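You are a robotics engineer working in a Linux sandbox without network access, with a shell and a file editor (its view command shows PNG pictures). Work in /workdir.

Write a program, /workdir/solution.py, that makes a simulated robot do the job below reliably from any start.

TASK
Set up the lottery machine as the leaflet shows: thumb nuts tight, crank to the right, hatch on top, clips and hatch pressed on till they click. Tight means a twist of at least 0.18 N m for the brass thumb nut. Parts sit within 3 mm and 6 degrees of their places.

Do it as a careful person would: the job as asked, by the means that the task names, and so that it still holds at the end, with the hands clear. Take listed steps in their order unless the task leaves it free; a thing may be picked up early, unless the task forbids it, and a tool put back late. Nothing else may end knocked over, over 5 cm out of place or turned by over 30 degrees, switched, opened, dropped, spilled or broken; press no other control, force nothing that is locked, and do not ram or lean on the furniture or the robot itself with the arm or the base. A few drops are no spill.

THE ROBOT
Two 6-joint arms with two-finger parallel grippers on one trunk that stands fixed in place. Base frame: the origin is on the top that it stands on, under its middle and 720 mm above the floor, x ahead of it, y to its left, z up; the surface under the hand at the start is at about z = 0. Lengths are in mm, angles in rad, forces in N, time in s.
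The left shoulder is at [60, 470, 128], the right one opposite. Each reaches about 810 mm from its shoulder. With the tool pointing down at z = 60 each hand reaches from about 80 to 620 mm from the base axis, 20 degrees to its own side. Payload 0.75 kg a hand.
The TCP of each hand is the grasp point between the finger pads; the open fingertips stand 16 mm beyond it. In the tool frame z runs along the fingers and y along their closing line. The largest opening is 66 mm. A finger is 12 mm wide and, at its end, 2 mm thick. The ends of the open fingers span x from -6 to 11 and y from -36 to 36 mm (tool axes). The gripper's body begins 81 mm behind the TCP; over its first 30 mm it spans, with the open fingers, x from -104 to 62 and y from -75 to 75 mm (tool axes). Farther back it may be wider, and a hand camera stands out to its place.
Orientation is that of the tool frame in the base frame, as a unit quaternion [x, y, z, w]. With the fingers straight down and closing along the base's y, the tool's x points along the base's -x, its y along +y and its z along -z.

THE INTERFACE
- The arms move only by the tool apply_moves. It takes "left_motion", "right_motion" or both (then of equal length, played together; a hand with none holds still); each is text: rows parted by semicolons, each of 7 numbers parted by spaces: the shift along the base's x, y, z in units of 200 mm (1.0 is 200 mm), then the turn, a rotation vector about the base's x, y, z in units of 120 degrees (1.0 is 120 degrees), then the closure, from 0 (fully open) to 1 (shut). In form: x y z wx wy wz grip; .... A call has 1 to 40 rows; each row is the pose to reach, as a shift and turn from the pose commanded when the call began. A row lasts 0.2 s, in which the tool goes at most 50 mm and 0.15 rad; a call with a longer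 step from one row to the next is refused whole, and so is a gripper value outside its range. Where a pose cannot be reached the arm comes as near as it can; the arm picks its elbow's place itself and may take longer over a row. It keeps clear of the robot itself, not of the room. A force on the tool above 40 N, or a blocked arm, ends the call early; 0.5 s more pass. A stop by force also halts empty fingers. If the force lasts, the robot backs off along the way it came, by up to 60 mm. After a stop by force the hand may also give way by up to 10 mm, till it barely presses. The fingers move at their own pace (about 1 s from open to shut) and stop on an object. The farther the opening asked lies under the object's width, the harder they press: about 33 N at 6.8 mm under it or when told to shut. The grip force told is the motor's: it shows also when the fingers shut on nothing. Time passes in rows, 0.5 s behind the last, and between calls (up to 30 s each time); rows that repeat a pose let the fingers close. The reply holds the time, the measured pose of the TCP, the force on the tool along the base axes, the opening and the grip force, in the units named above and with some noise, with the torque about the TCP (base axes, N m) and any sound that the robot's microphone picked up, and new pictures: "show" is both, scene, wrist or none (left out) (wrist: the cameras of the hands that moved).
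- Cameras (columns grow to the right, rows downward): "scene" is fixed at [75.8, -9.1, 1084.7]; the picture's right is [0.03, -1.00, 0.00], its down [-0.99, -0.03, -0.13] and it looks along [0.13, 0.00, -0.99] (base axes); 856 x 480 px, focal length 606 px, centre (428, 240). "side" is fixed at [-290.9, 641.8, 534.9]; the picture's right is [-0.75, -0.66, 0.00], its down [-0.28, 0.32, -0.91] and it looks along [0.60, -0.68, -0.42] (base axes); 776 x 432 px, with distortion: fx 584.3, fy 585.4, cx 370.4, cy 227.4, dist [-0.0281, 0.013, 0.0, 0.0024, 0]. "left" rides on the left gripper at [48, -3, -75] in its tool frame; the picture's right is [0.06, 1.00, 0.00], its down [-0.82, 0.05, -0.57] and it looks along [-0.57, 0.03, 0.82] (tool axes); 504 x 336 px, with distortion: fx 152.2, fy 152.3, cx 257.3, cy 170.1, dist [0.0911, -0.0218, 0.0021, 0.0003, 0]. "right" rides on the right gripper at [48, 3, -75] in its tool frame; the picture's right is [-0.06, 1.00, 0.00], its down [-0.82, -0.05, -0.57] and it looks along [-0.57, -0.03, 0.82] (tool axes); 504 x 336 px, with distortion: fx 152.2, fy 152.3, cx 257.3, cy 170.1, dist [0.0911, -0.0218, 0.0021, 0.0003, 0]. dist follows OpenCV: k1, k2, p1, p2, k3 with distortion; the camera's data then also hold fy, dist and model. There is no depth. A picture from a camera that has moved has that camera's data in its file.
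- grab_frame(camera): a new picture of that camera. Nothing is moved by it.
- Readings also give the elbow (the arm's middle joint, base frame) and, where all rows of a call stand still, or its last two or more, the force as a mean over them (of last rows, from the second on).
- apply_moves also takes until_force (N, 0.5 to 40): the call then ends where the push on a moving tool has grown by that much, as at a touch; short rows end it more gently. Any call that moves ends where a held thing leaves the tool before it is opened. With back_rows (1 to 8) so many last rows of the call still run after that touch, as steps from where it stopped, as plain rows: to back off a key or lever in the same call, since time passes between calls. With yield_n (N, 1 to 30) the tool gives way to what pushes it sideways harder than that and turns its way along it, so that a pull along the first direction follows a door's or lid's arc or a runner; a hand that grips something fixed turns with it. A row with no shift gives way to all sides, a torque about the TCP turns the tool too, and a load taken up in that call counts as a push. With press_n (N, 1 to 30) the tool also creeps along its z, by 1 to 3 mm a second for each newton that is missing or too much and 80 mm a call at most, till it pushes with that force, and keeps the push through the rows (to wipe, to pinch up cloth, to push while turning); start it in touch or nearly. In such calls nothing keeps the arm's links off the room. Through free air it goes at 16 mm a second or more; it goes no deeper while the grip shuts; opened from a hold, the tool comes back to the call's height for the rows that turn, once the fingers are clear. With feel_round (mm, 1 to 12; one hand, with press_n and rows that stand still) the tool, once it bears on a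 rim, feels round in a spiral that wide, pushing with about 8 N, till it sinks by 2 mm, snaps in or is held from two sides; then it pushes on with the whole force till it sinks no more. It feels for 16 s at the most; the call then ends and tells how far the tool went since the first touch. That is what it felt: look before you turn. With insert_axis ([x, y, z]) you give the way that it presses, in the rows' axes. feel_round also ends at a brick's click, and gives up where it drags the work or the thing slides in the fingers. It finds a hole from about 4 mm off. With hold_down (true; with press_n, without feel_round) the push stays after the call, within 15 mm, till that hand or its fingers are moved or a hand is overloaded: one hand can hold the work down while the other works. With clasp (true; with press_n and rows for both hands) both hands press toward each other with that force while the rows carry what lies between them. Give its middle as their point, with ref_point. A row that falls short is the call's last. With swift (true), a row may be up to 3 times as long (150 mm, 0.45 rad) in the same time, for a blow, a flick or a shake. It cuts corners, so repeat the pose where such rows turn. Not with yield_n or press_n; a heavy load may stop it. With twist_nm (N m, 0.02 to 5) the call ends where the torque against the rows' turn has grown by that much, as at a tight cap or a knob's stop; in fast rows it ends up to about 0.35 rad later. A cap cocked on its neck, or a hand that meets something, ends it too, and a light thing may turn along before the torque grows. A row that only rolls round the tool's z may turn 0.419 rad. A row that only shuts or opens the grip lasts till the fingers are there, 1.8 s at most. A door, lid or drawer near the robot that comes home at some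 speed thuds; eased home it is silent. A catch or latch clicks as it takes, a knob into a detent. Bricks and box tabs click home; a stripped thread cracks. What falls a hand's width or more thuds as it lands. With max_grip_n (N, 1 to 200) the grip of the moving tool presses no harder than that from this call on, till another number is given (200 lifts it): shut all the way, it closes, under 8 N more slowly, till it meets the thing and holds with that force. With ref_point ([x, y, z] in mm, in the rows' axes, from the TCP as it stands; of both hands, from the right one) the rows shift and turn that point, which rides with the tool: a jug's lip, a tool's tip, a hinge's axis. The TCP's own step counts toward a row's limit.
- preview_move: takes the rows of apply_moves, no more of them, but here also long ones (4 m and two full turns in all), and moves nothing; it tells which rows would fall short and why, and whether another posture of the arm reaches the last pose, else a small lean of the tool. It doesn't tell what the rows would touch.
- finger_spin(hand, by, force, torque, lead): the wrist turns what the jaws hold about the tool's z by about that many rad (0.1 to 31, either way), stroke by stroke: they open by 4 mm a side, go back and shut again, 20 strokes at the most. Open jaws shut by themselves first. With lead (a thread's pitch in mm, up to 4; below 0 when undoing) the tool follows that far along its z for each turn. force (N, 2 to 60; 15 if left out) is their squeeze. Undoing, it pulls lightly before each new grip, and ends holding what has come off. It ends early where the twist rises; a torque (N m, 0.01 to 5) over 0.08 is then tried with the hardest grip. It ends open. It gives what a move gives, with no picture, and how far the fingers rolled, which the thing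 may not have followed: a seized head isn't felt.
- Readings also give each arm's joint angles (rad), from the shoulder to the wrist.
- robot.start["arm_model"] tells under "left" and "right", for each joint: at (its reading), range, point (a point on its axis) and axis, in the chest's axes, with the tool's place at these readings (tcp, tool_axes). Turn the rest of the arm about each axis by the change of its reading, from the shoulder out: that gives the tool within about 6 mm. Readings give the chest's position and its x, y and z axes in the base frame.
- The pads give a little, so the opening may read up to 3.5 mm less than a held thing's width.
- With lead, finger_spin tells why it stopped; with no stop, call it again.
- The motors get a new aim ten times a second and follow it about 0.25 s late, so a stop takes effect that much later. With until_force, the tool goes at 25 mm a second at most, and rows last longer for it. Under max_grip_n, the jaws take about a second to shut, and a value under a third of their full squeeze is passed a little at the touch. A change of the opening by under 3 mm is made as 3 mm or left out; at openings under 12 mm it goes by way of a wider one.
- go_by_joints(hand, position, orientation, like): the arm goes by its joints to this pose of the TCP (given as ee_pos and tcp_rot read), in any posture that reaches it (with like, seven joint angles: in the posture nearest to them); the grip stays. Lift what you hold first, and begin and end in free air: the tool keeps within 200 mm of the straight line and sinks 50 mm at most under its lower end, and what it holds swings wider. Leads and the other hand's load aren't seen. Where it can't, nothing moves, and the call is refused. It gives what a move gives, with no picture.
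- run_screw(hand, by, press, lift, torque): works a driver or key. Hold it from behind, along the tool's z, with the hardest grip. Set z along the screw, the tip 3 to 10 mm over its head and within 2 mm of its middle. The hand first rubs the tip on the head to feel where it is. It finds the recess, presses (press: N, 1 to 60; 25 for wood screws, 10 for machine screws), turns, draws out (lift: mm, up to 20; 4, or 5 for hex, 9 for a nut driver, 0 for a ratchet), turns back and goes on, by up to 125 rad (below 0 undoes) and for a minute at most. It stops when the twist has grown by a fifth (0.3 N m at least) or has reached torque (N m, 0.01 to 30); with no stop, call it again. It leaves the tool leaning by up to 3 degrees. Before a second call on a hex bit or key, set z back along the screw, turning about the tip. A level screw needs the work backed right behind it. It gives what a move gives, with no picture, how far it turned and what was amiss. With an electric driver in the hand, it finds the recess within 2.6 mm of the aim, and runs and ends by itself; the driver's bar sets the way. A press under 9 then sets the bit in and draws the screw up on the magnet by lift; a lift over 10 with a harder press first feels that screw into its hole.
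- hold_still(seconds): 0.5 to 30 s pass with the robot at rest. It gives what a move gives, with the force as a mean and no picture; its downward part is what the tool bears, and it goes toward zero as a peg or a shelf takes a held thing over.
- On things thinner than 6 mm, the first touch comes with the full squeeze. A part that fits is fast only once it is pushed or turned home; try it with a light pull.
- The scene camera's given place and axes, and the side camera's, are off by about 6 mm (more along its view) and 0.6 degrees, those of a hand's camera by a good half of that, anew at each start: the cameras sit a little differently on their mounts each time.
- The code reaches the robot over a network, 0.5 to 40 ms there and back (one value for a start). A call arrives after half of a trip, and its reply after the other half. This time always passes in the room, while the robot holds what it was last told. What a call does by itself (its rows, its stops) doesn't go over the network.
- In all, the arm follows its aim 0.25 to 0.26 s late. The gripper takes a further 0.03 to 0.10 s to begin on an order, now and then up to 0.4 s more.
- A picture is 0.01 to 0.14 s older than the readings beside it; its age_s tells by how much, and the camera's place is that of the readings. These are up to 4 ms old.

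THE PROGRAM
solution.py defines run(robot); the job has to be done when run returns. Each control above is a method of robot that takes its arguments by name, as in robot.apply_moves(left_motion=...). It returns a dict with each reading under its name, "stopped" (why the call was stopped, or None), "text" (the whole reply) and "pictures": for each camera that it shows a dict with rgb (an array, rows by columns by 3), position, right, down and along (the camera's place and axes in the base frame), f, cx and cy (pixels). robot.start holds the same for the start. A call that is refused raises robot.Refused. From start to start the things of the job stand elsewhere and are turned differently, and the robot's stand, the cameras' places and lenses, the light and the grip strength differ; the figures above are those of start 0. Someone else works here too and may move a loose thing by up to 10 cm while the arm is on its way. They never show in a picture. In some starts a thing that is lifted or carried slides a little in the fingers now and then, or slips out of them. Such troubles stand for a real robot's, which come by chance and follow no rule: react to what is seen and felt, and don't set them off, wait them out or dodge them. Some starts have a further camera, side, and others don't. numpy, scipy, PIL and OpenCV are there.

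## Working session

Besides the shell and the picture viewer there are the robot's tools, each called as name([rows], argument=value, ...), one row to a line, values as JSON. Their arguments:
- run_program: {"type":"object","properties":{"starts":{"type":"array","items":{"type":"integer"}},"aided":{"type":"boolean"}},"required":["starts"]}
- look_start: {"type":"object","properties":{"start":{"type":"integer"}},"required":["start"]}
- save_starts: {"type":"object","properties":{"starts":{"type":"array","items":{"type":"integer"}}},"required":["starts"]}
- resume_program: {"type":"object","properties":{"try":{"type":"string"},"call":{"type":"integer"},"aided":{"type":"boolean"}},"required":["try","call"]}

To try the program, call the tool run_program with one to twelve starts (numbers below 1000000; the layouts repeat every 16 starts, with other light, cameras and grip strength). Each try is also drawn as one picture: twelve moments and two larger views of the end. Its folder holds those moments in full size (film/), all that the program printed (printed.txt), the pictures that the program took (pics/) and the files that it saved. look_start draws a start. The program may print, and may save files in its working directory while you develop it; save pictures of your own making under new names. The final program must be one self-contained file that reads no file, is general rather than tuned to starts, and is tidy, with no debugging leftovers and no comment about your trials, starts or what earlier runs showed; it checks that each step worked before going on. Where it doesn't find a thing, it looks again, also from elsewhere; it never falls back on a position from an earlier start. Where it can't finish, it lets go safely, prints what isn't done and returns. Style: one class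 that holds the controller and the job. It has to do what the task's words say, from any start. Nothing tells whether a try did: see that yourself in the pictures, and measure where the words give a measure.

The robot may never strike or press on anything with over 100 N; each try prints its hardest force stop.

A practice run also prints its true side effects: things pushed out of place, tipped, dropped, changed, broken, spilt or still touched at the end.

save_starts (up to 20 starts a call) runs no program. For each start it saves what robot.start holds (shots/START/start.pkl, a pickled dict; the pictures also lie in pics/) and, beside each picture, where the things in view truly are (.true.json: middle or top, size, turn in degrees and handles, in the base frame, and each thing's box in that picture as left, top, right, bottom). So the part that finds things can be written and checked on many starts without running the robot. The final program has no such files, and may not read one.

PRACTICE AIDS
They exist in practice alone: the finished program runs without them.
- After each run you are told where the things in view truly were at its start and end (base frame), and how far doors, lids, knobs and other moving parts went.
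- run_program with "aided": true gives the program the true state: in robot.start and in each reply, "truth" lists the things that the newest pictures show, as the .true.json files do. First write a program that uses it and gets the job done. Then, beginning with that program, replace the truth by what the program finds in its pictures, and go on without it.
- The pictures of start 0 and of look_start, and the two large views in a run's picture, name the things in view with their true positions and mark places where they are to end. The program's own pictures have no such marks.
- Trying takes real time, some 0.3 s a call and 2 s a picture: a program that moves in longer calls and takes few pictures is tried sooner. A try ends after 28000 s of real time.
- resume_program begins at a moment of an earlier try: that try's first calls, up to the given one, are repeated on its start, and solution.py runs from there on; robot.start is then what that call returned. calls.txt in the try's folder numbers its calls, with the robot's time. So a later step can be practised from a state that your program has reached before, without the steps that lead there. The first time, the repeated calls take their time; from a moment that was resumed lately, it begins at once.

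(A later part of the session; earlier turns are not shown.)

```bash
cd /workdir/runs; grep calibrated 031_start79/log.txt; ../dev/lg 031_start79 'plan nut' 'nut done' | grep 'plinth\|down\|plan' | sed -n '1,22p;46,70p'; cd ../tmp;  python3 ../dev/vw.py 031_start79 m.png 3 1.9 130,70,390,300 1 103 114 148 224 233 264
```

```text
calibrated left True [ 0.3  0.1 -0.1 -0.  -0.1 -4.4] [ 1.7 -5.2 -0. ]
calibrated right True [ 0.1 -0.1  0.4 -0.6 -2.2 -2. ] [ 0.4 -3.3  0.3]
 plan nut [240. 30. -0. 0. -0. 0.] right lean 0 cost 2.5 final 0.2s
 see 99 plinth score 0.59 n 373 change [-0.6 0.7 0.7 -0.1 0.1 0.2]
 see 103 plinth score 0.64 n 331 change [-0. 0. 0.8 -0.1 0.1 -0. ]
 down 107 [-0.9 0.1 11.9] F [-0.3 0.3 8.2] w 25.8
 see 109 plinth score 0.63 n 335 change [-0.2 0.5 0.7 -0.1 0.1 0.1]
 see 114 plinth score 0.65 n 331 change [ 0.1 -0.4 0.8 -0.1 0.1 -0.1]
 down 119 [-1.1 -0.2 11.9] F [-1.7 -1.6 7.2] w 25.8
 see 121 plinth score 0.60 n 338 change [-0. 0.1 0.9 -0.2 0. 0.1]
 see 126 plinth score 0.63 n 332 change [ 0.2 0.3 0.9 -0.1 0. 0.1]
 down 127 [-0.4 -0.2 11.9] F [-3.4 -4.8 5.8] w 25.8
 see 129 plinth score 0.62 n 338 change [-0.2 -0.4 0.8 -0.2 0.1 -0.1]
 see 134 plinth score 0.63 n 332 change [ 0.2 0.3 1. -0.2 0. 0. ]
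 down 136 [-1.3 1.8 12.4] F [1.2 3.8 9.4] w 25.8
 see 138 plinth score 0.60 n 338 change [-0.2 0. 1. -0.2 0.1 -0. ]
 see 141 plinth score 0.62 n 327 change [ 0.1 -0. 0.7 -0.1 0.1 0.1]
 down 146 [-3.6 0.4 11.1] F [-0.6 -0.1 4.5] w 25.6
 see 148 plinth score 0.62 n 326 change [-0.1 -0.2 0.8 -0.2 0.1 -0.1]
 down 153 [-7.6 2. 21.6] F [-2.9 1.5 18.4] w 25.6
 see 155 plinth score 0.58 n 260 change [ 0.4 -0.5 0.7 -0. 0.1 -0.3]
 see 160 plinth score 0.58 n 258 change [-0.2 -0. 0.7 -0.1 0.1 -0.1]
 see 165 plinth score 0.58 n 255 change [ 0.3 0.2 0.9 -0.1 0.1 0.1]
 see 170 plinth score 0.57 n 256 change [-0.4 -0.3 0.5 -0. 0.1 -0.1]
 plan nut [ 240. 32. 10. 0. 0. -165.] right lean 0 cost 7.5 final 0.1s
 see 313 plinth score 0.59 n 381 change [-0.1 -0.4 1.2 -0.3 0. 0. ]
 see 318 plinth score 0.61 n 333 change [ 0. 0.1 0.9 -0.3 0. -0. ]
 down 319 [-0.4 -0.1 10.8] F [-2.7 -4.5 5.5] w 25.6
 see 321 plinth score 0.63 n 329 change [-0.2 0. 0.8 -0.2 0.1 0. ]
 see 326 plinth score 0.62 n 332 change [ 0.2 -0.2 1. -0.2 0. -0.1]
 down 327 [-0.8 0.5 11.6] F [3.5 5. 8.2] w 25.6
 see 329 plinth score 0.60 n 351 change [-0.2 -0.3 0.8 -0.2 0.1 -0.1]
 see 331 plinth score 0.61 n 332 change [ 0.3 0.1 0.7 -0.2 0.1 0. ]
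 down 335 [-0.9 -0.2 11.9] F [-1.1 -0.9 8.5] w 25.6
 see 337 plinth score 0.57 n 344 change [ 0. 0.4 1.3 -0.3 0.1 0.2]
 see 340 plinth score 0.59 n 332 change [-0.5 0.3 0.9 -0.2 0.1 -0. ]
 down 341 [ 0.6 0.7 11.3] F [-1.2 -0.9 7.4] w 25.6
 see 343 plinth score 0.61 n 331 change [ 0.1 -0.2 1. -0.1 0. -0. ]
 see 348 plinth score 0.60 n 329 change [ 0.2 -0.2 1. -0.3 0. 0. ]
 down 350 [-2.6 0.1 11.5] F [-4.5 -5.8 5.7] w 25.5
 see 352 plinth score 0.57 n 345 change [ 0.1 0.3 1.1 -0.3 0.1 -0. ]
 see 355 plinth score 0.58 n 331 change [-0.1 -0.3 1.1 -0.3 0. -0.1]
 down 356 [-0.3 1.9 11.8] F [-0.7 -0.9 8.4] w 25.5
 see 358 plinth score 0.58 n 343 change [ 0.1 0.3 1.1 -0.2 0.1 0.1]
 see 361 plinth score 0.61 n 329 change [-0.1 -0. 1.1 -0.3 0.1 -0. ]
 down 362 [-2.8 2.7 11.7] F [2.1 3.7 7.9] w 25.5
 plan nut [ 240. 30. -0. 0. -0. -150.] right lean 0 cost 10.0 final 0.2s
 see 398 plinth score 0.58 n 369 change [ 0.2 -0.1 0.8 -0.3 -0. -0. ]
 see 402 plinth score 0.61 n 326 change [-0.3 0. 1. -0.2 0.1 0. ]
```

View /workdir/tmp/m.png

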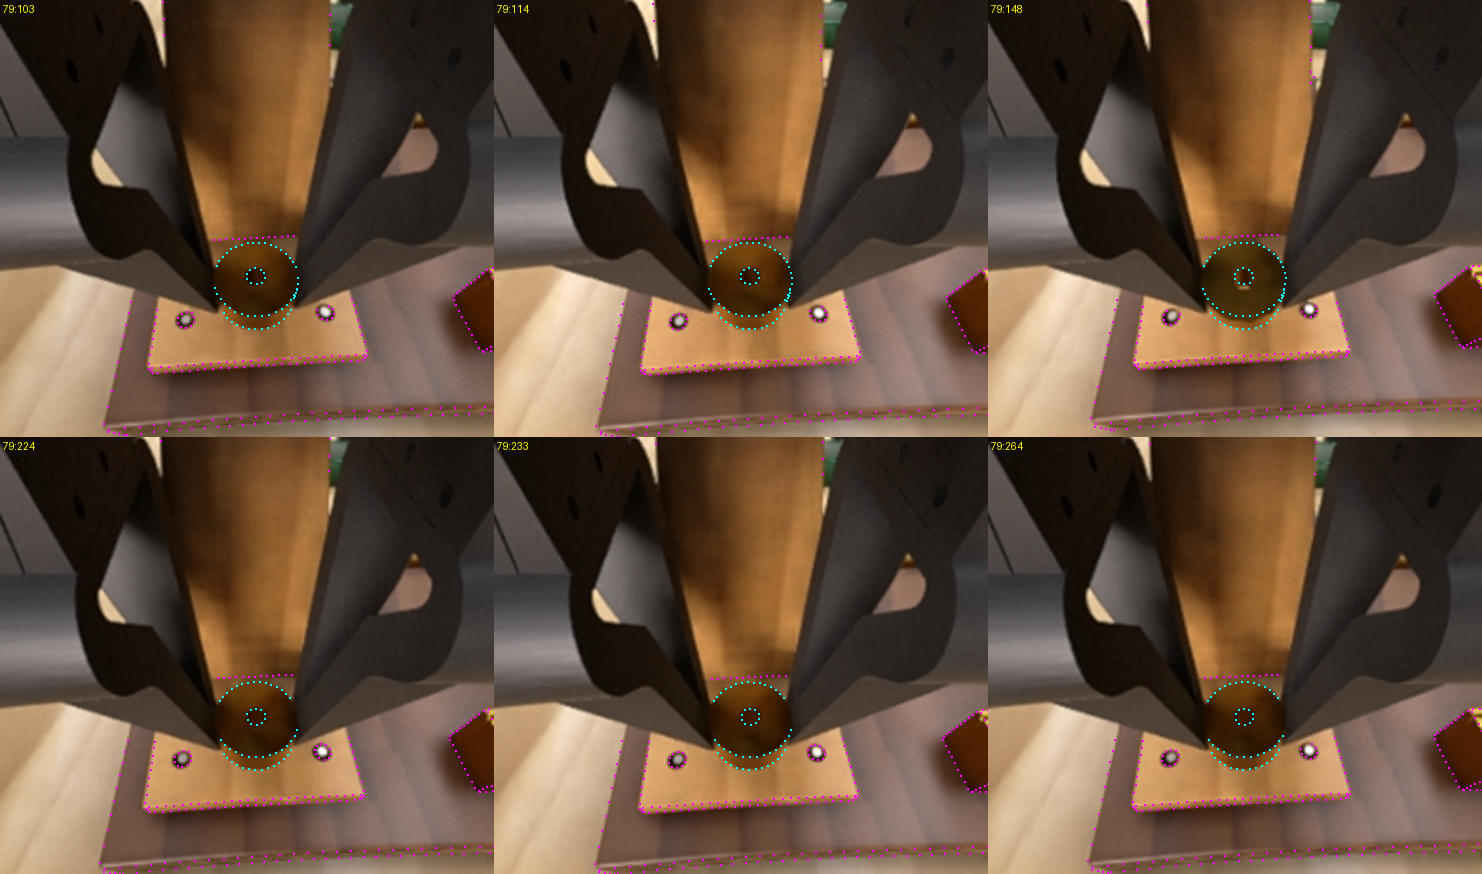

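```bash
cd /workdir; ls; wc -l src/*; cat mk; ls runs | tail -15
```

```text
dev
mk
pics
runs
shots
solution.py
src
start0
tmp
  239 src/a_geo.py
  163 src/b_shapes.py
  272 src/c_vision.py
   54 src/d_arm.py
   89 src/e_kit.py
  234 src/f_motion.py
  267 src/g_sight.py
  154 src/h_plan.py
  379 src/i_steps.py
   71 src/z_dev.py
 1922 total
#!/bin/bash
# dev build: ./mk dev/x1.py
cd /workdir; cat src/[a-y]_*.py src/z_dev.py "$@" > solution.py; python3 -c "import solution" 
028_start54
029_start48
030_start48
031_start65
031_start66
031_start67
031_start68
031_start69
031_start70
031_start71
031_start72
031_start74
031_start77
031_start78
031_start79
```

```bash
cd /workdir; cat src/a_geo.py src/b_shapes.py src/c_vision.py
```

```text
from functools import lru_cache, partial
from types import SimpleNamespace

import cv2
import numpy as np
from scipy.optimize import least_squares
from scipy.spatial import ConvexHull
from scipy.spatial.transform import Rotation


# ---------------------------------------------------------------- poses (4 x 4, mm, degrees)
def pose(p=(0, 0, 0), R=None):
    T = np.eye(4)
    T[:3, 3] = p
    if R is not None:
        T[:3, :3] = R
    return T


def shift(x=0., y=0., z=0.):
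    return pose((x, y, z))


def turn(axis, degrees):
    c, s = np.cos(np.radians(degrees)), np.sin(np.radians(degrees))
    i, j = dict(x=(1, 2), y=(2, 0), z=(0, 1))[axis]
    T = np.eye(4)
    T[i, i], T[i, j], T[j, i], T[j, j] = c, -s, s, c
    return T


def flat(x, y, z, yaw):
    return shift(x, y, z) @ turn('z', yaw)


def inv(T):
    return pose(-T[:3, :3].T @ T[:3, 3], T[:3, :3].T)


def put(T, P):
    return np.asarray(P) @ T[:3, :3].T + T[:3, 3]


def screw(v):
    """The pose for a shift and a rotation vector (rad)."""
    return pose(v[:3], cv2.Rodrigues(np.array(v[3:], float))[0])


def rotvec(T):
    return Rotation.from_matrix(T[:3, :3]).as_rotvec()


def rotation_onto(a, b):
    return Rotation.align_vectors(b, a)[0].as_rotvec()


def unscrew(T):
    return np.r_[T[:3, 3], rotvec(T)]


def yaw_of(T):
    return np.degrees(np.arctan2(T[1, 0] - T[0, 1], T[0, 0] + T[1, 1]))


def tilt_of(T):
    return np.degrees(np.arccos(np.clip(T[2, 2], -1, 1)))


def wrap(a, period=360.):
    return (a + period / 2) % period - period / 2


def norm(v):
    return np.linalg.norm(v, axis=-1)


def unit(v):
    return v / np.maximum(norm(v), 1e-9)[..., None]


def spread(*s):
    """Standard deviations of a pose, given in mm and degrees."""
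    return np.r_[s[:3], np.radians(s[3:])]


# ---------------------------------------------------------------- shapes
# A shape is a set of convex solids, which hide and collide, and of edge samples to look for in pictures.
HERE = np.eye(4)
ON_EDGE = pose(R=[[0, 0, 1], [1, 0, 0], [0, 1, 0]])     # outlines in (y, z), depth along x


def rect(x0, x1, y0, y1):
    return [(x0, y0), (x1, y0), (x1, y1), (x0, y1)]


def ngon(r, n, phase=0.):
    a = phase + np.arange(n) * 2 * np.pi / n
    return np.c_[r * np.cos(a), r * np.sin(a)]


def new_shape(step=3., colour=None, halo=-.35):
    """What is added has edge samples every step mm and this colour; solids hide what passes within halo mm."""
    return SimpleNamespace(step=step, colour=colour, halo=halo, edges=[], flanks=[], solids=[], colours=[])


def add_hull(s, points, T=HERE):
    s.solids.append(put(T, points))
    s.colours.append(s.colour)


def add_solid(s, outline, z0, z1, T=HERE):
    add_hull(s, [(*p, z) for p in outline for z in (z0, z1)], T)


def add_edge(s, a, b, n1, n2, r=0., T=HERE, count=None):
    """An edge between faces with the normals n1 and n2, rounded by r."""
    a, b = put(T, a), put(T, b)
    n1, n2 = (T[:3, :3] @ unit(np.asarray(n, float)) for n in (n1, n2))
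    count = count or max(1, int(norm(b - a) / s.step + .513))
    for t in (np.arange(count) + .5) / count:
        s.edges.append([*(a + (b - a) * t), *unit(b - a), *n1, *n2, r])


def add_prism(s, outline, z0, z1, r=0., T=HERE, solid=True, ends=(1, 1)):
    """The outline runs anticlockwise round the matter."""
    P = np.asarray(outline, float)
    Q = np.roll(P, -1, 0)
    N = unit(np.c_[Q[:, 1] - P[:, 1], P[:, 0] - Q[:, 0], np.zeros(len(P))])
    for i in range(len(P)):
        for z, up, wanted in ((z0, -1, ends[0]), (z1, 1, ends[1])):
            if wanted:
                add_edge(s, (*P[i], z), (*Q[i], z), N[i], (0, 0, up), r * (wanted == 1), T)
        if N[i] @ N[i - 1] < .9:
            add_edge(s, (*P[i], z0), (*P[i], z1), N[i], N[i - 1], r, T)
    if solid:
        add_solid(s, P, z0, z1, T)


def add_circle(s, radius, z, n1, n2, r=0., T=HERE):
    """n1 and n2 are the two faces' normals as (outward, upward)."""
    for c, d in ngon(1, max(10, int(2 * np.pi * radius / s.step + .5))):
        p, t = np.array([radius * c, radius * d, z]), np.array([-d, c, 0])
        add_edge(s, p - t, p + t, *[(n[0] * c, n[0] * d, n[1]) for n in (n1, n2)], r, T, 1)


def add_cone(s, r0, z0, r1, z1, r=0., T=HERE, ends=(1, 1)):
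    for radius, z, up, wanted in ((r0, z0, -1, ends[0]), (r1, z1, 1, ends[1])):
        if wanted:
            add_circle(s, radius, z, (z1 - z0, r0 - r1), (0, up), r, T)
    s.flanks.append((r0, z0, r1, z1, T, max(1, int((z1 - z0) / s.step + .513))))
    add_hull(s, [(*p, z) for radius, z in ((r0, z0), (r1, z1)) for p in ngon(radius, 12)], T)


def add_walls(s, w, d, t, z0, z1, r=0., T=HERE):
    """A rectangular fence, w and d its outer half sizes and t its thickness."""
    add_prism(s, rect(-w, w, -d, d), z0, z1, r, T, False, (2, 1))
    add_prism(s, rect(t - w, w - t, t - d, d - t)[::-1], z0, z1, 0, T, False)
    for wall in (rect(-w, w, -d, t - d), rect(-w, w, d - t, d), rect(-w, t - w, -d, d), rect(w - t, w, -d, d)):
        add_solid(s, wall, z0, z1, T)


def finish(s):
    hulls = [ConvexHull(points) for points in s.solids]
    planes = [h.equations[np.unique(h.equations.round(4), axis=0, return_index=True)[1]] for h in hulls]
    s.planes, s.starts = np.vstack(planes), np.cumsum([0] + [len(p) for p in planes[:-1]])
    s.edges, s.corners = np.array(s.edges), np.vstack(s.solids)
    s.low, s.high = s.corners.min(0), s.corners.max(0)
    s.middle, s.radius = (s.low + s.high) / 2, norm(s.high - s.low) / 2
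    s.centroid = np.average([h.points.mean(0) for h in hulls], 0, [h.volume for h in hulls])
    skin = [s.corners]
    for h in hulls:
        for i, k in zip(*np.nonzero(np.einsum('ij,ikj->ik', h.equations[:, :3], h.equations[h.neighbors, :3]) < .8)):
            a, b = h.points[np.delete(h.simplices[i], k)]
            skin.append(np.linspace(a, b, int(norm(b - a) / 8) + 2))
    skin = np.vstack(skin)
    s.skin = skin[np.unique((skin / 3).round(), axis=0, return_index=True)[1]]
    return s


def merge(pieces):
    """One shape from (shape, pose) pairs."""
    s = new_shape()
    for piece, T in pieces:
        e = piece.edges
        s.edges += list(np.c_[put(T, e[:, :3]), (e[:, 3:12].reshape(-1, 3) @ T[:3, :3].T).reshape(-1, 9), e[:, 12]])
        s.flanks += [(*flank[:4], T @ flank[4], flank[5]) for flank in piece.flanks]
        s.solids += [put(T, solid) for solid in piece.solids]
        s.colours += piece.colours
    return finish(s)


def hides(s, P, eye):
    """Which of the points lie behind the shape, as seen from the eye (all in the shape's frame)."""
    at_eye = s.planes[:, :3] @ eye + s.planes[:, 3] - s.halo
    rate = (P - eye) @ s.planes[:, :3].T
    t = -at_eye / np.where(np.abs(rate) < 1e-9, 1e-9, rate)
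    enter = np.maximum.reduceat(np.where(rate <= -1e-9, t, 0), s.starts, 1)
    leave = np.minimum.reduceat(np.where(rate > -1e-9, t, 1), s.starts, 1)
    return (np.maximum(enter, 0) < np.minimum(leave, 1)).any(1)


def gap_to(s, P):
    """Distance of points (in the shape's frame) from the shape; a little short near its corners."""
    return np.maximum.reduceat(P @ s.planes[:, :3].T + s.planes[:, 3], s.starts, 1).min(1)


def gap_between(a, A, b, B, limit):
    """The room between the shape a at the pose A and b at B, or the limit where that is less."""
    T = inv(B) @ A
    if norm(put(T, a.middle) - b.middle) < a.radius + b.radius + limit:
        for s, P in ((b, put(T, a.skin)), (a, put(inv(T), b.skin))):
            reach = max(limit, 0)
            P = P[((P > s.low - reach) & (P < s.high + reach)).all(1)]
            if len(P):
                limit = min(limit, gap_to(s, P).min())
    return limit


def edges_from(s, eye):
    """The shape's edge samples for this eye: place, direction, whether they face it, and place before rounding."""
    sharp, D, n1, n2, r = np.split(s.edges, [3, 6, 9, 12], 1)
    ray = unit(eye - sharp)
    f1, f2 = (n1 * ray).sum(1), (n2 * ray).sum(1)
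    mid = unit(n1 + n2)
    out = unit(np.cross(D, ray))
    out *= np.sign((out * mid).sum(1, keepdims=True))
    outline = ((f1 > .03) != (f2 > .03))[:, None]
    P = sharp - r * mid / (mid * n1).sum(1, keepdims=True) + r * np.where(outline, out, mid)
    P, D, facing = [P], [D], [np.maximum(f1, f2) > .03]
    for r0, z0, r1, z1, T, count in s.flanks:
        e = put(inv(T), eye)
        c = (r0 + (r1 - r0) * (e[2] - z0) / (z1 - z0)) / max(np.hypot(e[0], e[1]), 1e-6)
        t = ((np.arange(count) + .5) / count)[:, None]
        for a in np.arctan2(e[1], e[0]) + np.array([-1, 1]) * np.arccos(np.clip(c, -1, 1)):
            low, high = (put(T, (radius * np.cos(a), radius * np.sin(a), z)) for radius, z in ((r0, z0), (r1, z1)))
            P.append(low + (high - low) * t)
            D.append(np.tile(unit(high - low), (count, 1)))
            facing.append(np.full(count, abs(c) < .98))
    return np.vstack(P), np.vstack(D), np.concatenate(facing), np.vstack([sharp] + P[1:])


# ---------------------------------------------------------------- the kit's parts (z up from the foot, mm)
TOP = 22.                                                   # the plinth's upper face


def box_shape(w, d, h, r=0.):
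    s = new_shape(8)
    add_prism(s, rect(-w, w, -d, d), 0, h, r)
    return finish(s)


def plinth_shape():
    s = new_shape(5, 'walnut')
    add_prism(s, rect(-120, 120, -95, 95), 1.4, TOP, 2)
    s.step, s.colour = 2.5, None
    for x in (-86, 86):
        add_cone(s, 2.6, TOP, 2.6, TOP + 20, T=shift(x, 40), ends=(0, 1))
        for y in (12, 68):
            add_cone(s, 3.2, TOP, 1.9, TOP + 7, T=shift(x, y), ends=(0, 1))
    s.colour = 'brass'
    add_walls(s, 11.4, 8.4, 2.8, TOP, TOP + 24, T=shift(-90, -54))
    s.step = 4
    add_walls(s, 47.7, 30.8, 3.5, TOP, TOP + 6.7, T=shift(0, -58))
    for radius, out in ((24.7, -1), (28.1, 1)):
        add_circle(s, radius, TOP + 7, (out, 0), (0, 1), T=shift(86, -54))
    return finish(s)


def upright_shape():
    s = new_shape(3, 'beech')
    half = [(38, 0), (38, 7.8), (17.7, 100), (17.7, 125), (6.2, 125), (6.2, 107)]
    add_prism(s, half + [(-y, z) for y, z in half[::-1]], -35, -21.2, T=ON_EDGE, solid=False)
    s.edges = [e for e in s.edges if e[0] < -21.3 or e[2] > 7.8]
    for piece in (half[:3] + [(-y, z) for y, z in half[:3]], rect(-17.7, 17.7, 95, 107),
                  rect(6.2, 17.7, 100, 125), rect(-17.7, -6.2, 100, 125)):
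        add_solid(s, piece, -35, -21.2, ON_EDGE)
    n = len(s.edges)
    add_prism(s, rect(-21.2, 35, -40, 40), 0, 7.8)
    s.edges[n:] = [e for e in s.edges[n:] if e[0] > -21.1]
    add_edge(s, (-21.2, -40, 7.8), (-21.2, 40, 7.8), (0, 0, 1), (1, 0, 0))
    for y in (-28, 0, 28):
        add_circle(s, 3.3, 7.8, (0, 1), (0, 1), T=shift(18, y))
    return finish(s)


def drum_shape():
    s = new_shape(4, 'red')
    axis = shift(z=70) @ ON_EDGE
    add_prism(s, ngon(70 / np.cos(np.pi / 8), 8, np.pi / 8), -26, 26, .8, axis)
    s.step, s.colour = 2.5, None
    add_circle(s, 16, 140, (0, 1), (0, 1))
    add_cone(s, 4.9, -52, 4.9, 64, T=axis)
    add_cone(s, 11, -31, 11, 31, T=axis)
    add_prism(s, rect(-6, 6, -47.5, 6), 60.8, 64, T=axis)
    add_cone(s, 6.9, 64, 6.9, 93.5, 1, shift(z=-41.6) @ axis)
    return finish(s)


def dish_shape():
    s = new_shape(3, 'green')
    add_prism(s, rect(-43, 43, -26, 26), 0, 22, 3, solid=False)
    add_prism(s, rect(-39.4, 39.4, -22.4, 22.4)[::-1], 21.9, 22, solid=False, ends=(0, 1))
    add_solid(s, rect(-43, 43, -26, 26), 0, 4)
    for side in (-1, 1):
        add_solid(s, rect(-43, 43, side * 22.4, side * 26), 0, 22)
        add_solid(s, rect(side * 39.4, side * 43, -26, 26), 0, 22)
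    return finish(s)


def sign_shape():
    s = new_shape(3, 'white')
    add_prism(s, rect(-30, 30, -4, 4), 100.3, 140, .4)
    s.colour = 'beech'
    add_prism(s, rect(-6.8, 6.8, -3.9, 3.9), 0, 100.3, ends=(1, 0))
    return finish(s)


def nut_shape():
    s = new_shape(2, 'brass')
    add_cone(s, 13.2, 6.2, 13.2, 17)
    add_cone(s, 7, 0, 7, 6.2, ends=(1, 0))
    add_circle(s, 2.9, 17, (0, 1), (0, 1))
    return finish(s)


def clip_shape():
    s = new_shape(2, 'black')
    add_prism(s, rect(-9, 9, -22.5, 22.5), 6.3, 19.1, 2.3)
    for y in (-22.4, 18.8):
        add_prism(s, rect(-8.8, 8.8, y, y + 3.6), 0, 6.3, .3)
    add_prism(s, rect(-6.8, 6.8, -4.8, 4.8), .8, 6.3, ends=(1, 0))
    return finish(s)


def hatch_shape():
    s = new_shape(2.5, 'brass')
    add_cone(s, 14, 0, 14, 7.3, ends=(1, 0))
    add_cone(s, 21, 7.3, 21, 11.2, 1)
    add_cone(s, 6.8, 12, 6.8, 20.6, ends=(1, 0))
    add_cone(s, 8.8, 20.6, 8.8, 28, 2)
    return finish(s)


def bell_shape():
    s = new_shape(3)
    profile = [(24, 0), (24, 1.6), (17.3, 15), (12.6, 34), (6.9, 39.5), (7.15, 79), (8.8, 87.2), (5, 94)]
    for a, b in zip(profile, profile[1:]):
        s.colour = 'brass' if b[1] < 40 else 'black'
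        add_cone(s, *a, *b, ends=(a[1] == 0, b[1] == 94))
    return finish(s)


def leaflet_shape():
    s = new_shape(10, 'white')
    add_prism(s, [(-96, 0), (96, 0), (45, 265)], -210, 210, T=ON_EDGE)
    return finish(s)


# ---------------------------------------------------------------- the robot's own shapes
OPEN = 66.                                                  # the widest opening
PAD = np.array([3., 0., 10.])                               # where the fingers bear, in the tool's frame
DOWN = turn('y', 180)
FINGER_EDGES = (((-1.8, .2, 13.1), (-21.7, 5.7, -41)), ((9.1, 1.1, 15), (16.1, 18.2, -21.6)),
                ((1, .1, 15.5), (6.8, .3, 16.3)))


@lru_cache(None)
def hand_shape(width, with_camera=True):
    s = new_shape(4, halo=1.2)
    for side in (-1, 1):
        T = np.diag([1., side, 1, 1]) @ shift(y=width / 2)
        tip = [(-1.2, 0, 15.4), (-1.2, 1.5, 15.4), (8.8, 0, 16.6), (8.8, 1.5, 16.6)]
        add_hull(s, tip + [(-27, 7, -55), (-27, 26, -55), (19.5, 5, -39), (19.5, 26, -39)], T)
        add_solid(s, ngon(10.8, 8), 6.5, 26, T @ shift(16.5, 0, -50) @ turn('x', -90))
        add_solid(s, rect(-26, 22, 7, 26), -81, -52, T)
    add_solid(s, rect(-23, 23, -75, 75), -102, -81)
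    if with_camera:
        add_solid(s, rect(42, 62, -14, 14), -95, -65)
        add_solid(s, rect(-104, -58, -26, 26), -152, -104)
        add_solid(s, rect(-60, 50, -32, 32), -150, -102)
        add_solid(s, rect(-30, 30, -32, 32), -225, -150)
    return finish(s)


@lru_cache(None)
def finger_outline(width):
    s = new_shape(4)
    for side in (-1, 1):
        for a, b in FINGER_EDGES:
            add_edge(s, a, b, (1, 0, -1), (1, 0, -1.01), T=np.diag([1., side, 1, 1]) @ shift(y=width / 2))
    add_solid(s, rect(-23, 23, -75, 75), -102, -81)
    return finish(s)


def column_shape(*stages):
    s = new_shape()
    for radius, z0, z1 in stages:
        add_solid(s, ngon(radius, 8), z0, z1)
    return finish(s)


LIMB, UPPER_ARM = column_shape((36, -10, 300)), column_shape((30, 0, 260), (60, 260, 350))


# ---------------------------------------------------------------- pictures
def new_view(picture):
    """One picture with its camera; T is the camera's pose."""
    U, _, V = np.linalg.svd(np.c_[picture['right'], picture['down'], picture['along']])
    rgb = np.ascontiguousarray(picture['rgb'])
    return SimpleNamespace(
        rgb=rgb, tone=cv2.GaussianBlur(rgb.astype(np.float32), (0, 0), .6), size=np.array(rgb.shape[1::-1]),
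        f=np.array([picture['f'], picture.get('fy', picture['f'])]), c=np.array([picture['cx'], picture['cy']]) - .45,
        dist=np.asarray(picture.get('dist', np.zeros(5)), float), T=pose(picture['position'], U @ V),
        robot=[], load=[], distances=None, tints=None)


def project(v, P):
    """Pixels of points given in the camera's frame."""
    q = P[..., :2] / np.maximum(P[..., 2:], 1e-3)
    x, y = q[..., 0], q[..., 1]
    k1, k2, p1, p2, k3 = v.dist
    r2 = np.minimum(x * x + y * y, 4.)
    k = 1 + r2 * (k1 + r2 * (k2 + r2 * k3))
    return np.stack([x * k + 2 * p1 * x * y + p2 * (r2 + 2 * x * x),
                     y * k + p1 * (r2 + 2 * y * y) + 2 * p2 * x * y], -1) * v.f + v.c


def in_sight(v, P, margin=3):
    uv = project(v, P)
    return (P[:, 2] > 5) & (uv > margin).all(1) & (uv < v.size - 1 - margin).all(1)


def sample(image, uv):
    flat_uv = uv.reshape(-1, 2).astype(np.float32)
    grid = np.vstack([flat_uv, np.zeros((-len(flat_uv) % 512 or 512, 2), np.float32)]).reshape(-1, 512, 2)
    got = cv2.remap(image, grid, None, cv2.INTER_LINEAR, borderMode=cv2.BORDER_REPLICATE)
    return got.reshape(grid.size // 2, -1)[:len(flat_uv)].reshape(*uv.shape[:-1], got.size * 2 // grid.size)


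def visible_edges(v, shape, T, others):
    """The edge samples of a shape at T that this view shows past the others (shape, pose), and their lines."""
    C = inv(v.T) @ T
    P, D, keep, sharp = edges_from(shape, inv(C)[:3, 3])
    keep &= in_sight(v, put(C, P))
    for s, B in [(shape, T)] + others:
        if keep.any():
            keep[keep] = ~hides(s, put(inv(B) @ T, sharp[keep]), put(inv(B), v.T[:3, 3]))
    seen = put(C, P[keep])
    uv = project(v, seen)
    J = np.stack([(project(v, seen + .01 * e) - uv) / .01 for e in np.eye(3)], -1)
    along = np.einsum('nij,nj->ni', J, D[keep] @ C[:3, :3].T)
    normal = unit(np.c_[-along[:, 1], along[:, 0]])
    return SimpleNamespace(seen=seen, uv=uv, normal=normal, slope=np.einsum('ni,nij->nj', normal, J),
                           weight=np.minimum(1, norm(along) * 1.2))


def seek(v, uv, normal, reach):
    """How far along each normal the nearest clear edge of the picture lies, and how clear it is."""
    steps = np.arange(-reach - 1.5, reach + 1.51, .5)
    line = uv[:, None] + steps[None, :, None] * normal[:, None]
    along = np.c_[normal[:, 1], -normal[:, 0]][:, None]
    profile = sum(sample(v.tone, line + k * along) for k in (-1, 0, 1)) / 3
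    g = norm(profile[:, 2:] - profile[:, :-2])
    mid, steps = g[:, 1:-1], steps[2:-2]
    clear = mid ** 2 / (mid ** 2 + 12. ** 2) * ((mid >= g[:, :-2]) & (mid > g[:, 2:]))
    i, n = (clear * np.exp(-.5 * (steps / (reach * .6)) ** 2)).argmax(1), np.arange(len(uv))
    a, b, c = g[n, i], g[n, i + 1], g[n, i + 2]
    return steps[i] + .5 * np.clip(.5 * (a - c) / np.minimum(a - 2 * b + c, -1e-6), -1, 1), clear[n, i]


def edge_distances(v):
    """For faint and for strong edges, and for eight directions: each pixel's distance from the nearest edge."""
    if v.distances is None:
        gx, gy = (cv2.Sobel(v.tone, cv2.CV_32F, *d, scale=1 / 8) for d in ((1, 0), (0, 1)))
        xx, yy, xy = (gx * gx).sum(2), (gy * gy).sum(2), (gx * gy).sum(2)
        angle = .5 * np.arctan2(2 * xy, xx - yy)
        size = np.sqrt(.5 * (xx + yy + np.hypot(xx - yy, 2 * xy)))
        grid = np.dstack(np.meshgrid(*[np.arange(n, dtype=np.float32) for n in v.size]))
        step = np.dstack([np.cos(angle), np.sin(angle)])
        crest = np.all([size >= cv2.remap(size, grid + k * step, None, cv2.INTER_LINEAR) for k in (-1, 1)], 0)
        v.distances = np.array([[cv2.distanceTransform(
            np.uint8(~(crest & (size > least) & (np.abs(wrap(angle - k * np.pi / 8, np.pi)) < .33))), cv2.DIST_L2, 3)
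            for k in range(8)] for least in (7, 18)]).clip(0, 50)
    return v.distances


def search(v, lines, pivot, sigma, rng, count=1500, rounds=6):
    """Random search for the change about the pivot that lays the edge samples on the picture's edges."""
    C = inv(v.T) @ pivot
    some = rng.permutation(len(lines.seen))[:200]
    P, normal, weight = put(inv(C), lines.seen[some]), lines.normal[some], lines.weight[some]
    bins = np.round(np.arctan2(normal[:, 1], normal[:, 0]) * 8 / np.pi).astype(int) % 8
    x = rng.normal(size=(count, 6))
    x[0] = 0
    for k in range(rounds):
        change = x * sigma
        moved = P @ Rotation.from_rotvec(change[:, 3:]).as_matrix().transpose(0, 2, 1) + change[:, None, :3]
        at = np.clip(project(v, put(C, moved)).round(), 0, v.size - 1).astype(int)
        width = 4 * .3 ** (k / (rounds - 1))
        near = (1 / (1 + (edge_distances(v)[:, bins, at[..., 1], at[..., 0]] / width) ** 2)).mean(0)
        best = x[np.argsort(.004 * (x ** 2).sum(1) - near @ weight / weight.sum())[:max(6, 40 >> k)]]
        x = best[rng.integers(len(best), size=count // 2)] + rng.normal(size=(count // 2, 6)) * .4 * .65 ** k
        x[:len(best)] = best
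    return best[0] * sigma


def slopes(v, lines, pivot):
    """How each edge sample moves across its line as the body shifts along and turns about the pivot's axes."""
    C = inv(v.T) @ pivot
    g = lines.slope @ C[:3, :3]
    return np.c_[g, np.cross(put(inv(C), lines.seen), g)]


def fit(v, shape, T, others, pivot, sigma, rng=None, reaches=(3, 2, 1.5, 1.5)):
    """Fits a shape, expected at T give or take sigma about the pivot, to the picture's edges.

    With rng, a coarse search goes first. The score is the share of the edges that were met."""
    x, relative = np.zeros(6), inv(pivot) @ T
    if rng is not None:
        lines = visible_edges(v, shape, T, others)
        if len(lines.seen) > 8:
            x = search(v, lines, pivot, sigma, rng)
    for reach in reaches:
        lines = visible_edges(v, shape, pivot @ screw(x) @ relative, others)
        J, (r, clear) = slopes(v, lines, pivot @ pose(x[:3])), seek(v, lines.uv, lines.normal, reach)
        step = np.zeros(6)
        for scale in np.array([.9, .6, .45, .4, .4]) * reach:
            W = clear * lines.weight / (1 + ((r - J @ step) / scale) ** 2) ** 2 / max(1, reach / 2) ** 2
            H = J.T @ (J * W[:, None])
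            step = np.linalg.solve(H + np.diag(sigma ** -2.), J.T @ (W * r) - x / sigma ** 2)
        x = x + step
    met = (clear * lines.weight * np.exp(-.5 * ((r - J @ step) / .6) ** 2)).sum()
    count = lines.weight.sum()
    return SimpleNamespace(T=pivot @ screw(x) @ relative, change=x, H=H, count=count, score=met / (count + 5))


# ---------------------------------------------------------------- finding things by colour and outline
# Middle and spread of each colour against the table's: redder, yellower and brighter (logarithms).
COLOURS = dict(table=((0, 0, -.03), (.025, .07, .14)), white=((0, -.2, -.02), (.04, .06, .14)),
               beech=((.06, .22, -.14), (.035, .1, .2)), walnut=((.15, -.05, -.54), (.04, .09, .16)),
               red=((.85, .08, -.28), (.3, .16, .2)), green=((-.85, .13, -.8), (.25, .1, .25)),
               brass=((-.16, .8, -.35), (.08, .24, .28)), black=((.02, -.15, -1.15), (.06, .17, .28)))
FOUND, SURE = .3, .42                                       # edge score times colour match of a thing that is there


def on_level(v, uv, z):
    """Where the rays through these pixels come down to a height."""
    lens = np.array([[v.f[0], 0, v.c[0]], [0, v.f[1], v.c[1]], [0, 0, 1]])
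    q = cv2.undistortPoints(np.array(uv, float).reshape(-1, 1, 2), lens, v.dist).reshape(-1, 2)
    rays = np.c_[q, np.ones(len(q))] @ v.T[:3, :3].T
    return v.T[:3, 3] + rays * max(v.T[2, 3] - z, 1) / np.maximum(-rays[:, 2:], .05)


def level_grid(v, z):
    """Every third pixel, and the places at a height that these show."""
    u, w = np.meshgrid(*[np.arange(1, n, 3) for n in v.size])
    return u, w, on_level(v, np.dstack([u, w]), z)


def past(v, things, z):
    """An image of the pixels that look down to a height past all of these (shape, pose) pairs."""
    (u, _, P), eye = level_grid(v, z), v.T[:3, 3]
    rays, free = unit(P - eye), np.ones(len(P), bool)
    for shape, T in things:
        near = free & (norm(np.cross(rays, put(T, shape.middle) - eye)) < shape.radius)
        if near.any():
            free[near] = ~hides(shape, put(inv(T), P[near]), put(inv(T), eye))
    return cv2.resize(np.float32(free.reshape(u.shape)), v.size, interpolation=cv2.INTER_NEAREST)


def tints(v):
    """How likely each pixel shows each colour, and under 'open' whether it looks past the robot."""
    if v.tints is None:
        (u, w, P), free = level_grid(v, 0), past(v, v.robot + v.load, 0)
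        table = v.tone[w, u].reshape(-1, 3)[(free[w, u].ravel() > 0) & (np.abs(P[:, :2] - (250, 0)) < (230, 560)).all(1)]
        table = table if len(table) > 50 else v.tone.reshape(-1, 3)
        table = table[np.argsort(table.sum(1))][int(.55 * len(table)):int(.85 * len(table))].mean(0) + 10
        r, g, b = np.log((v.tone + 10) / table).transpose(2, 0, 1)
        x = np.dstack([r - g - .4 * (g - b), g - b, np.log((v.tone.max(2) + 10) / table.max())])
        odds = {name: (1 + (((x - middle) / sigma) ** 2).sum(2) / 8) ** -5.5 / np.prod(sigma)
                for name, (middle, sigma) in COLOURS.items()}
        total = sum(odds.values()) + odds['table'] + 1e-4
        v.tints = dict({name: np.float32(odds[name] / total * free) for name in odds}, open=free)
    return v.tints


def paint(v, shape, T):
    """The shape as the view would show it: the corner of a window in the picture, and the solid seen at each pixel."""
    C = inv(v.T) @ T
    outlines = [project(v, put(C, solid)).clip(-150, v.size + 150) for solid in shape.solids]
    corner = np.vstack(outlines).min(0).astype(int) - 8
    image = np.full((np.vstack(outlines).max(0).astype(int) + 9 - corner)[::-1], -1, np.int16)
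    for k in np.argsort([-norm(put(C, solid.mean(0))) - 1e3 * (colour == 'walnut')
                         for solid, colour in zip(shape.solids, shape.colours)]):
        cv2.fillConvexPoly(image, cv2.convexHull(np.int32((outlines[k] - corner) * 16)), int(k), shift=4)
    return corner, image


def window(image, corner, size):
    """A cut from the image, with zeros beyond its borders."""
    return cv2.warpAffine(image, np.c_[np.eye(2), -np.asarray(corner)], [int(n) for n in size], flags=cv2.INTER_NEAREST)


def unexplained(v, known):
    """The tints without what the known (shape, pose) pairs cover; things may lie on the plinth's slab."""
    slab = [pair for pair in known if pair[0].colours[0] == 'walnut']
    free = past(v, slab, TOP + 3) * past(v, [pair for pair in known if pair[0].colours[0] != 'walnut'], 0)
    free = cv2.erode(free, np.ones((3, 3)))
    return {name: tint * free for name, tint in tints(v).items()}


def match(v, maps, shape, T, reach=0):
    """How well the shape's colours fill its outline and end there, at the best shift within reach; and that shift."""
    corner, image = paint(v, shape, T)
    colours, body = np.array(shape.colours + [None])[image], np.uint8(image >= 0)
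    rim = cv2.dilate(body, np.ones((11, 11))) > cv2.dilate(body, np.ones((3, 3)))
    parts = {name: colours == name for name in set(shape.colours) - {None}}

    def total(name, mask):
        cut = window(maps[name], corner - reach, np.array(mask.shape[::-1]) + 2 * reach)
        return cv2.matchTemplate(cut, np.float32(mask), cv2.TM_CCORR)

    def share(hits, mask):
        return hits / np.maximum(total('open', mask), .35 * mask.sum() + 1)

    weights = {name: np.sqrt(mask.sum()) for name, mask in parts.items()}
    score = sum(share(total(name, mask), mask) * weights[name] for name, mask in parts.items()) / (sum(weights.values()) + 1e-6)
    score -= share(total(shape.colours[0], rim), rim)
    return score.max(), np.array(np.unravel_index(score.argmax(), score.shape)[::-1]) - reach


def blobs(v, maps, shape, near, within, count):
    """The pixels at which patches of the shape's main colour and size show."""
    main = shape.solids[0] if shape.colours[0] in ('white', 'walnut') else shape.corners
    size = np.sort(np.ptp(main, axis=0))[1:].mean() / 2
    x, y = np.meshgrid(np.arange(-80, 660, size / 5), np.arange(-660, 660, size / 5))
    P = put(inv(v.T), np.dstack([x, y, np.full(x.shape, main[:, 2].mean())]).reshape(-1, 3))
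    uv = project(v, P).clip(-9, 9999)
    tint = (sample(cv2.blur(maps[shape.colours[0]], (3, 3)), uv)[:, 0] * in_sight(v, P)).reshape(x.shape)
    blob = cv2.GaussianBlur(tint, (0, 0), 2.5) - .7 * cv2.GaussianBlur(tint, (0, 0), 7)
    peak = (blob == cv2.dilate(blob, np.ones((7, 7)))) & (blob > .07) & (np.hypot(x - near[0], y - near[1]) < within)
    peak &= x < 520 + size
    return uv[peak.ravel()][np.argsort(-blob[peak])[:count]]


def lowest(shape, T):
    return (shape.corners @ T[2, :3]).min() + T[2, 3]


def guesses(v, maps, kind, rests, pixels):
    """Poses of a part that rests so at one of these pixels, with how well their colours match; the best first."""
    shape, found = kind.shape, []
    for rest in rests:
        middle = put(rest, shape.centroid)
        for uv in pixels:
            at = on_level(v, uv, middle[2] + 6)[0]
            reach = int(min(60, .5 * shape.radius * v.f[0] / norm(at - v.T[:3, 3]))) + 2
            for yaw in range(0, 360 // len(kind.alike) if tilt_of(rest) < 1 else 360, 15):
                T = turn('z', yaw) @ pose(-middle) @ rest
                score, slip = match(v, maps, shape, pose(at) @ T, reach)
                found.append((score, pose(on_level(v, uv + slip, at[2])[0]) @ T))
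    return sorted(found, key=lambda guess: -guess[0])


def resting_poses(shape, alike):
    """The ways in which a shape can lie on a level top, the upright one first."""
    planes, ups = ConvexHull(shape.corners).equations, [np.array([0, 0, 1.])]
    for plane in planes:
        foot = shape.centroid - (plane[:3] @ shape.centroid + plane[3]) * plane[:3]
        if (planes[:, :3] @ foot + planes[:, 3]).max() < 1e-3 and all(-plane[:3] @ put(A, up) < .97 for A in alike for up in ups):
            ups.append(-plane[:3])
    turns = [screw(np.r_[0, 0, 0, rotation_onto(up, (0, 0, 1))]) for up in ups]
    turns += [turn('x', 17)] * (len(alike) > 2)             # a round thing on a board's edge
    return [shift(z=-lowest(shape, T)) @ T for T in turns]
```

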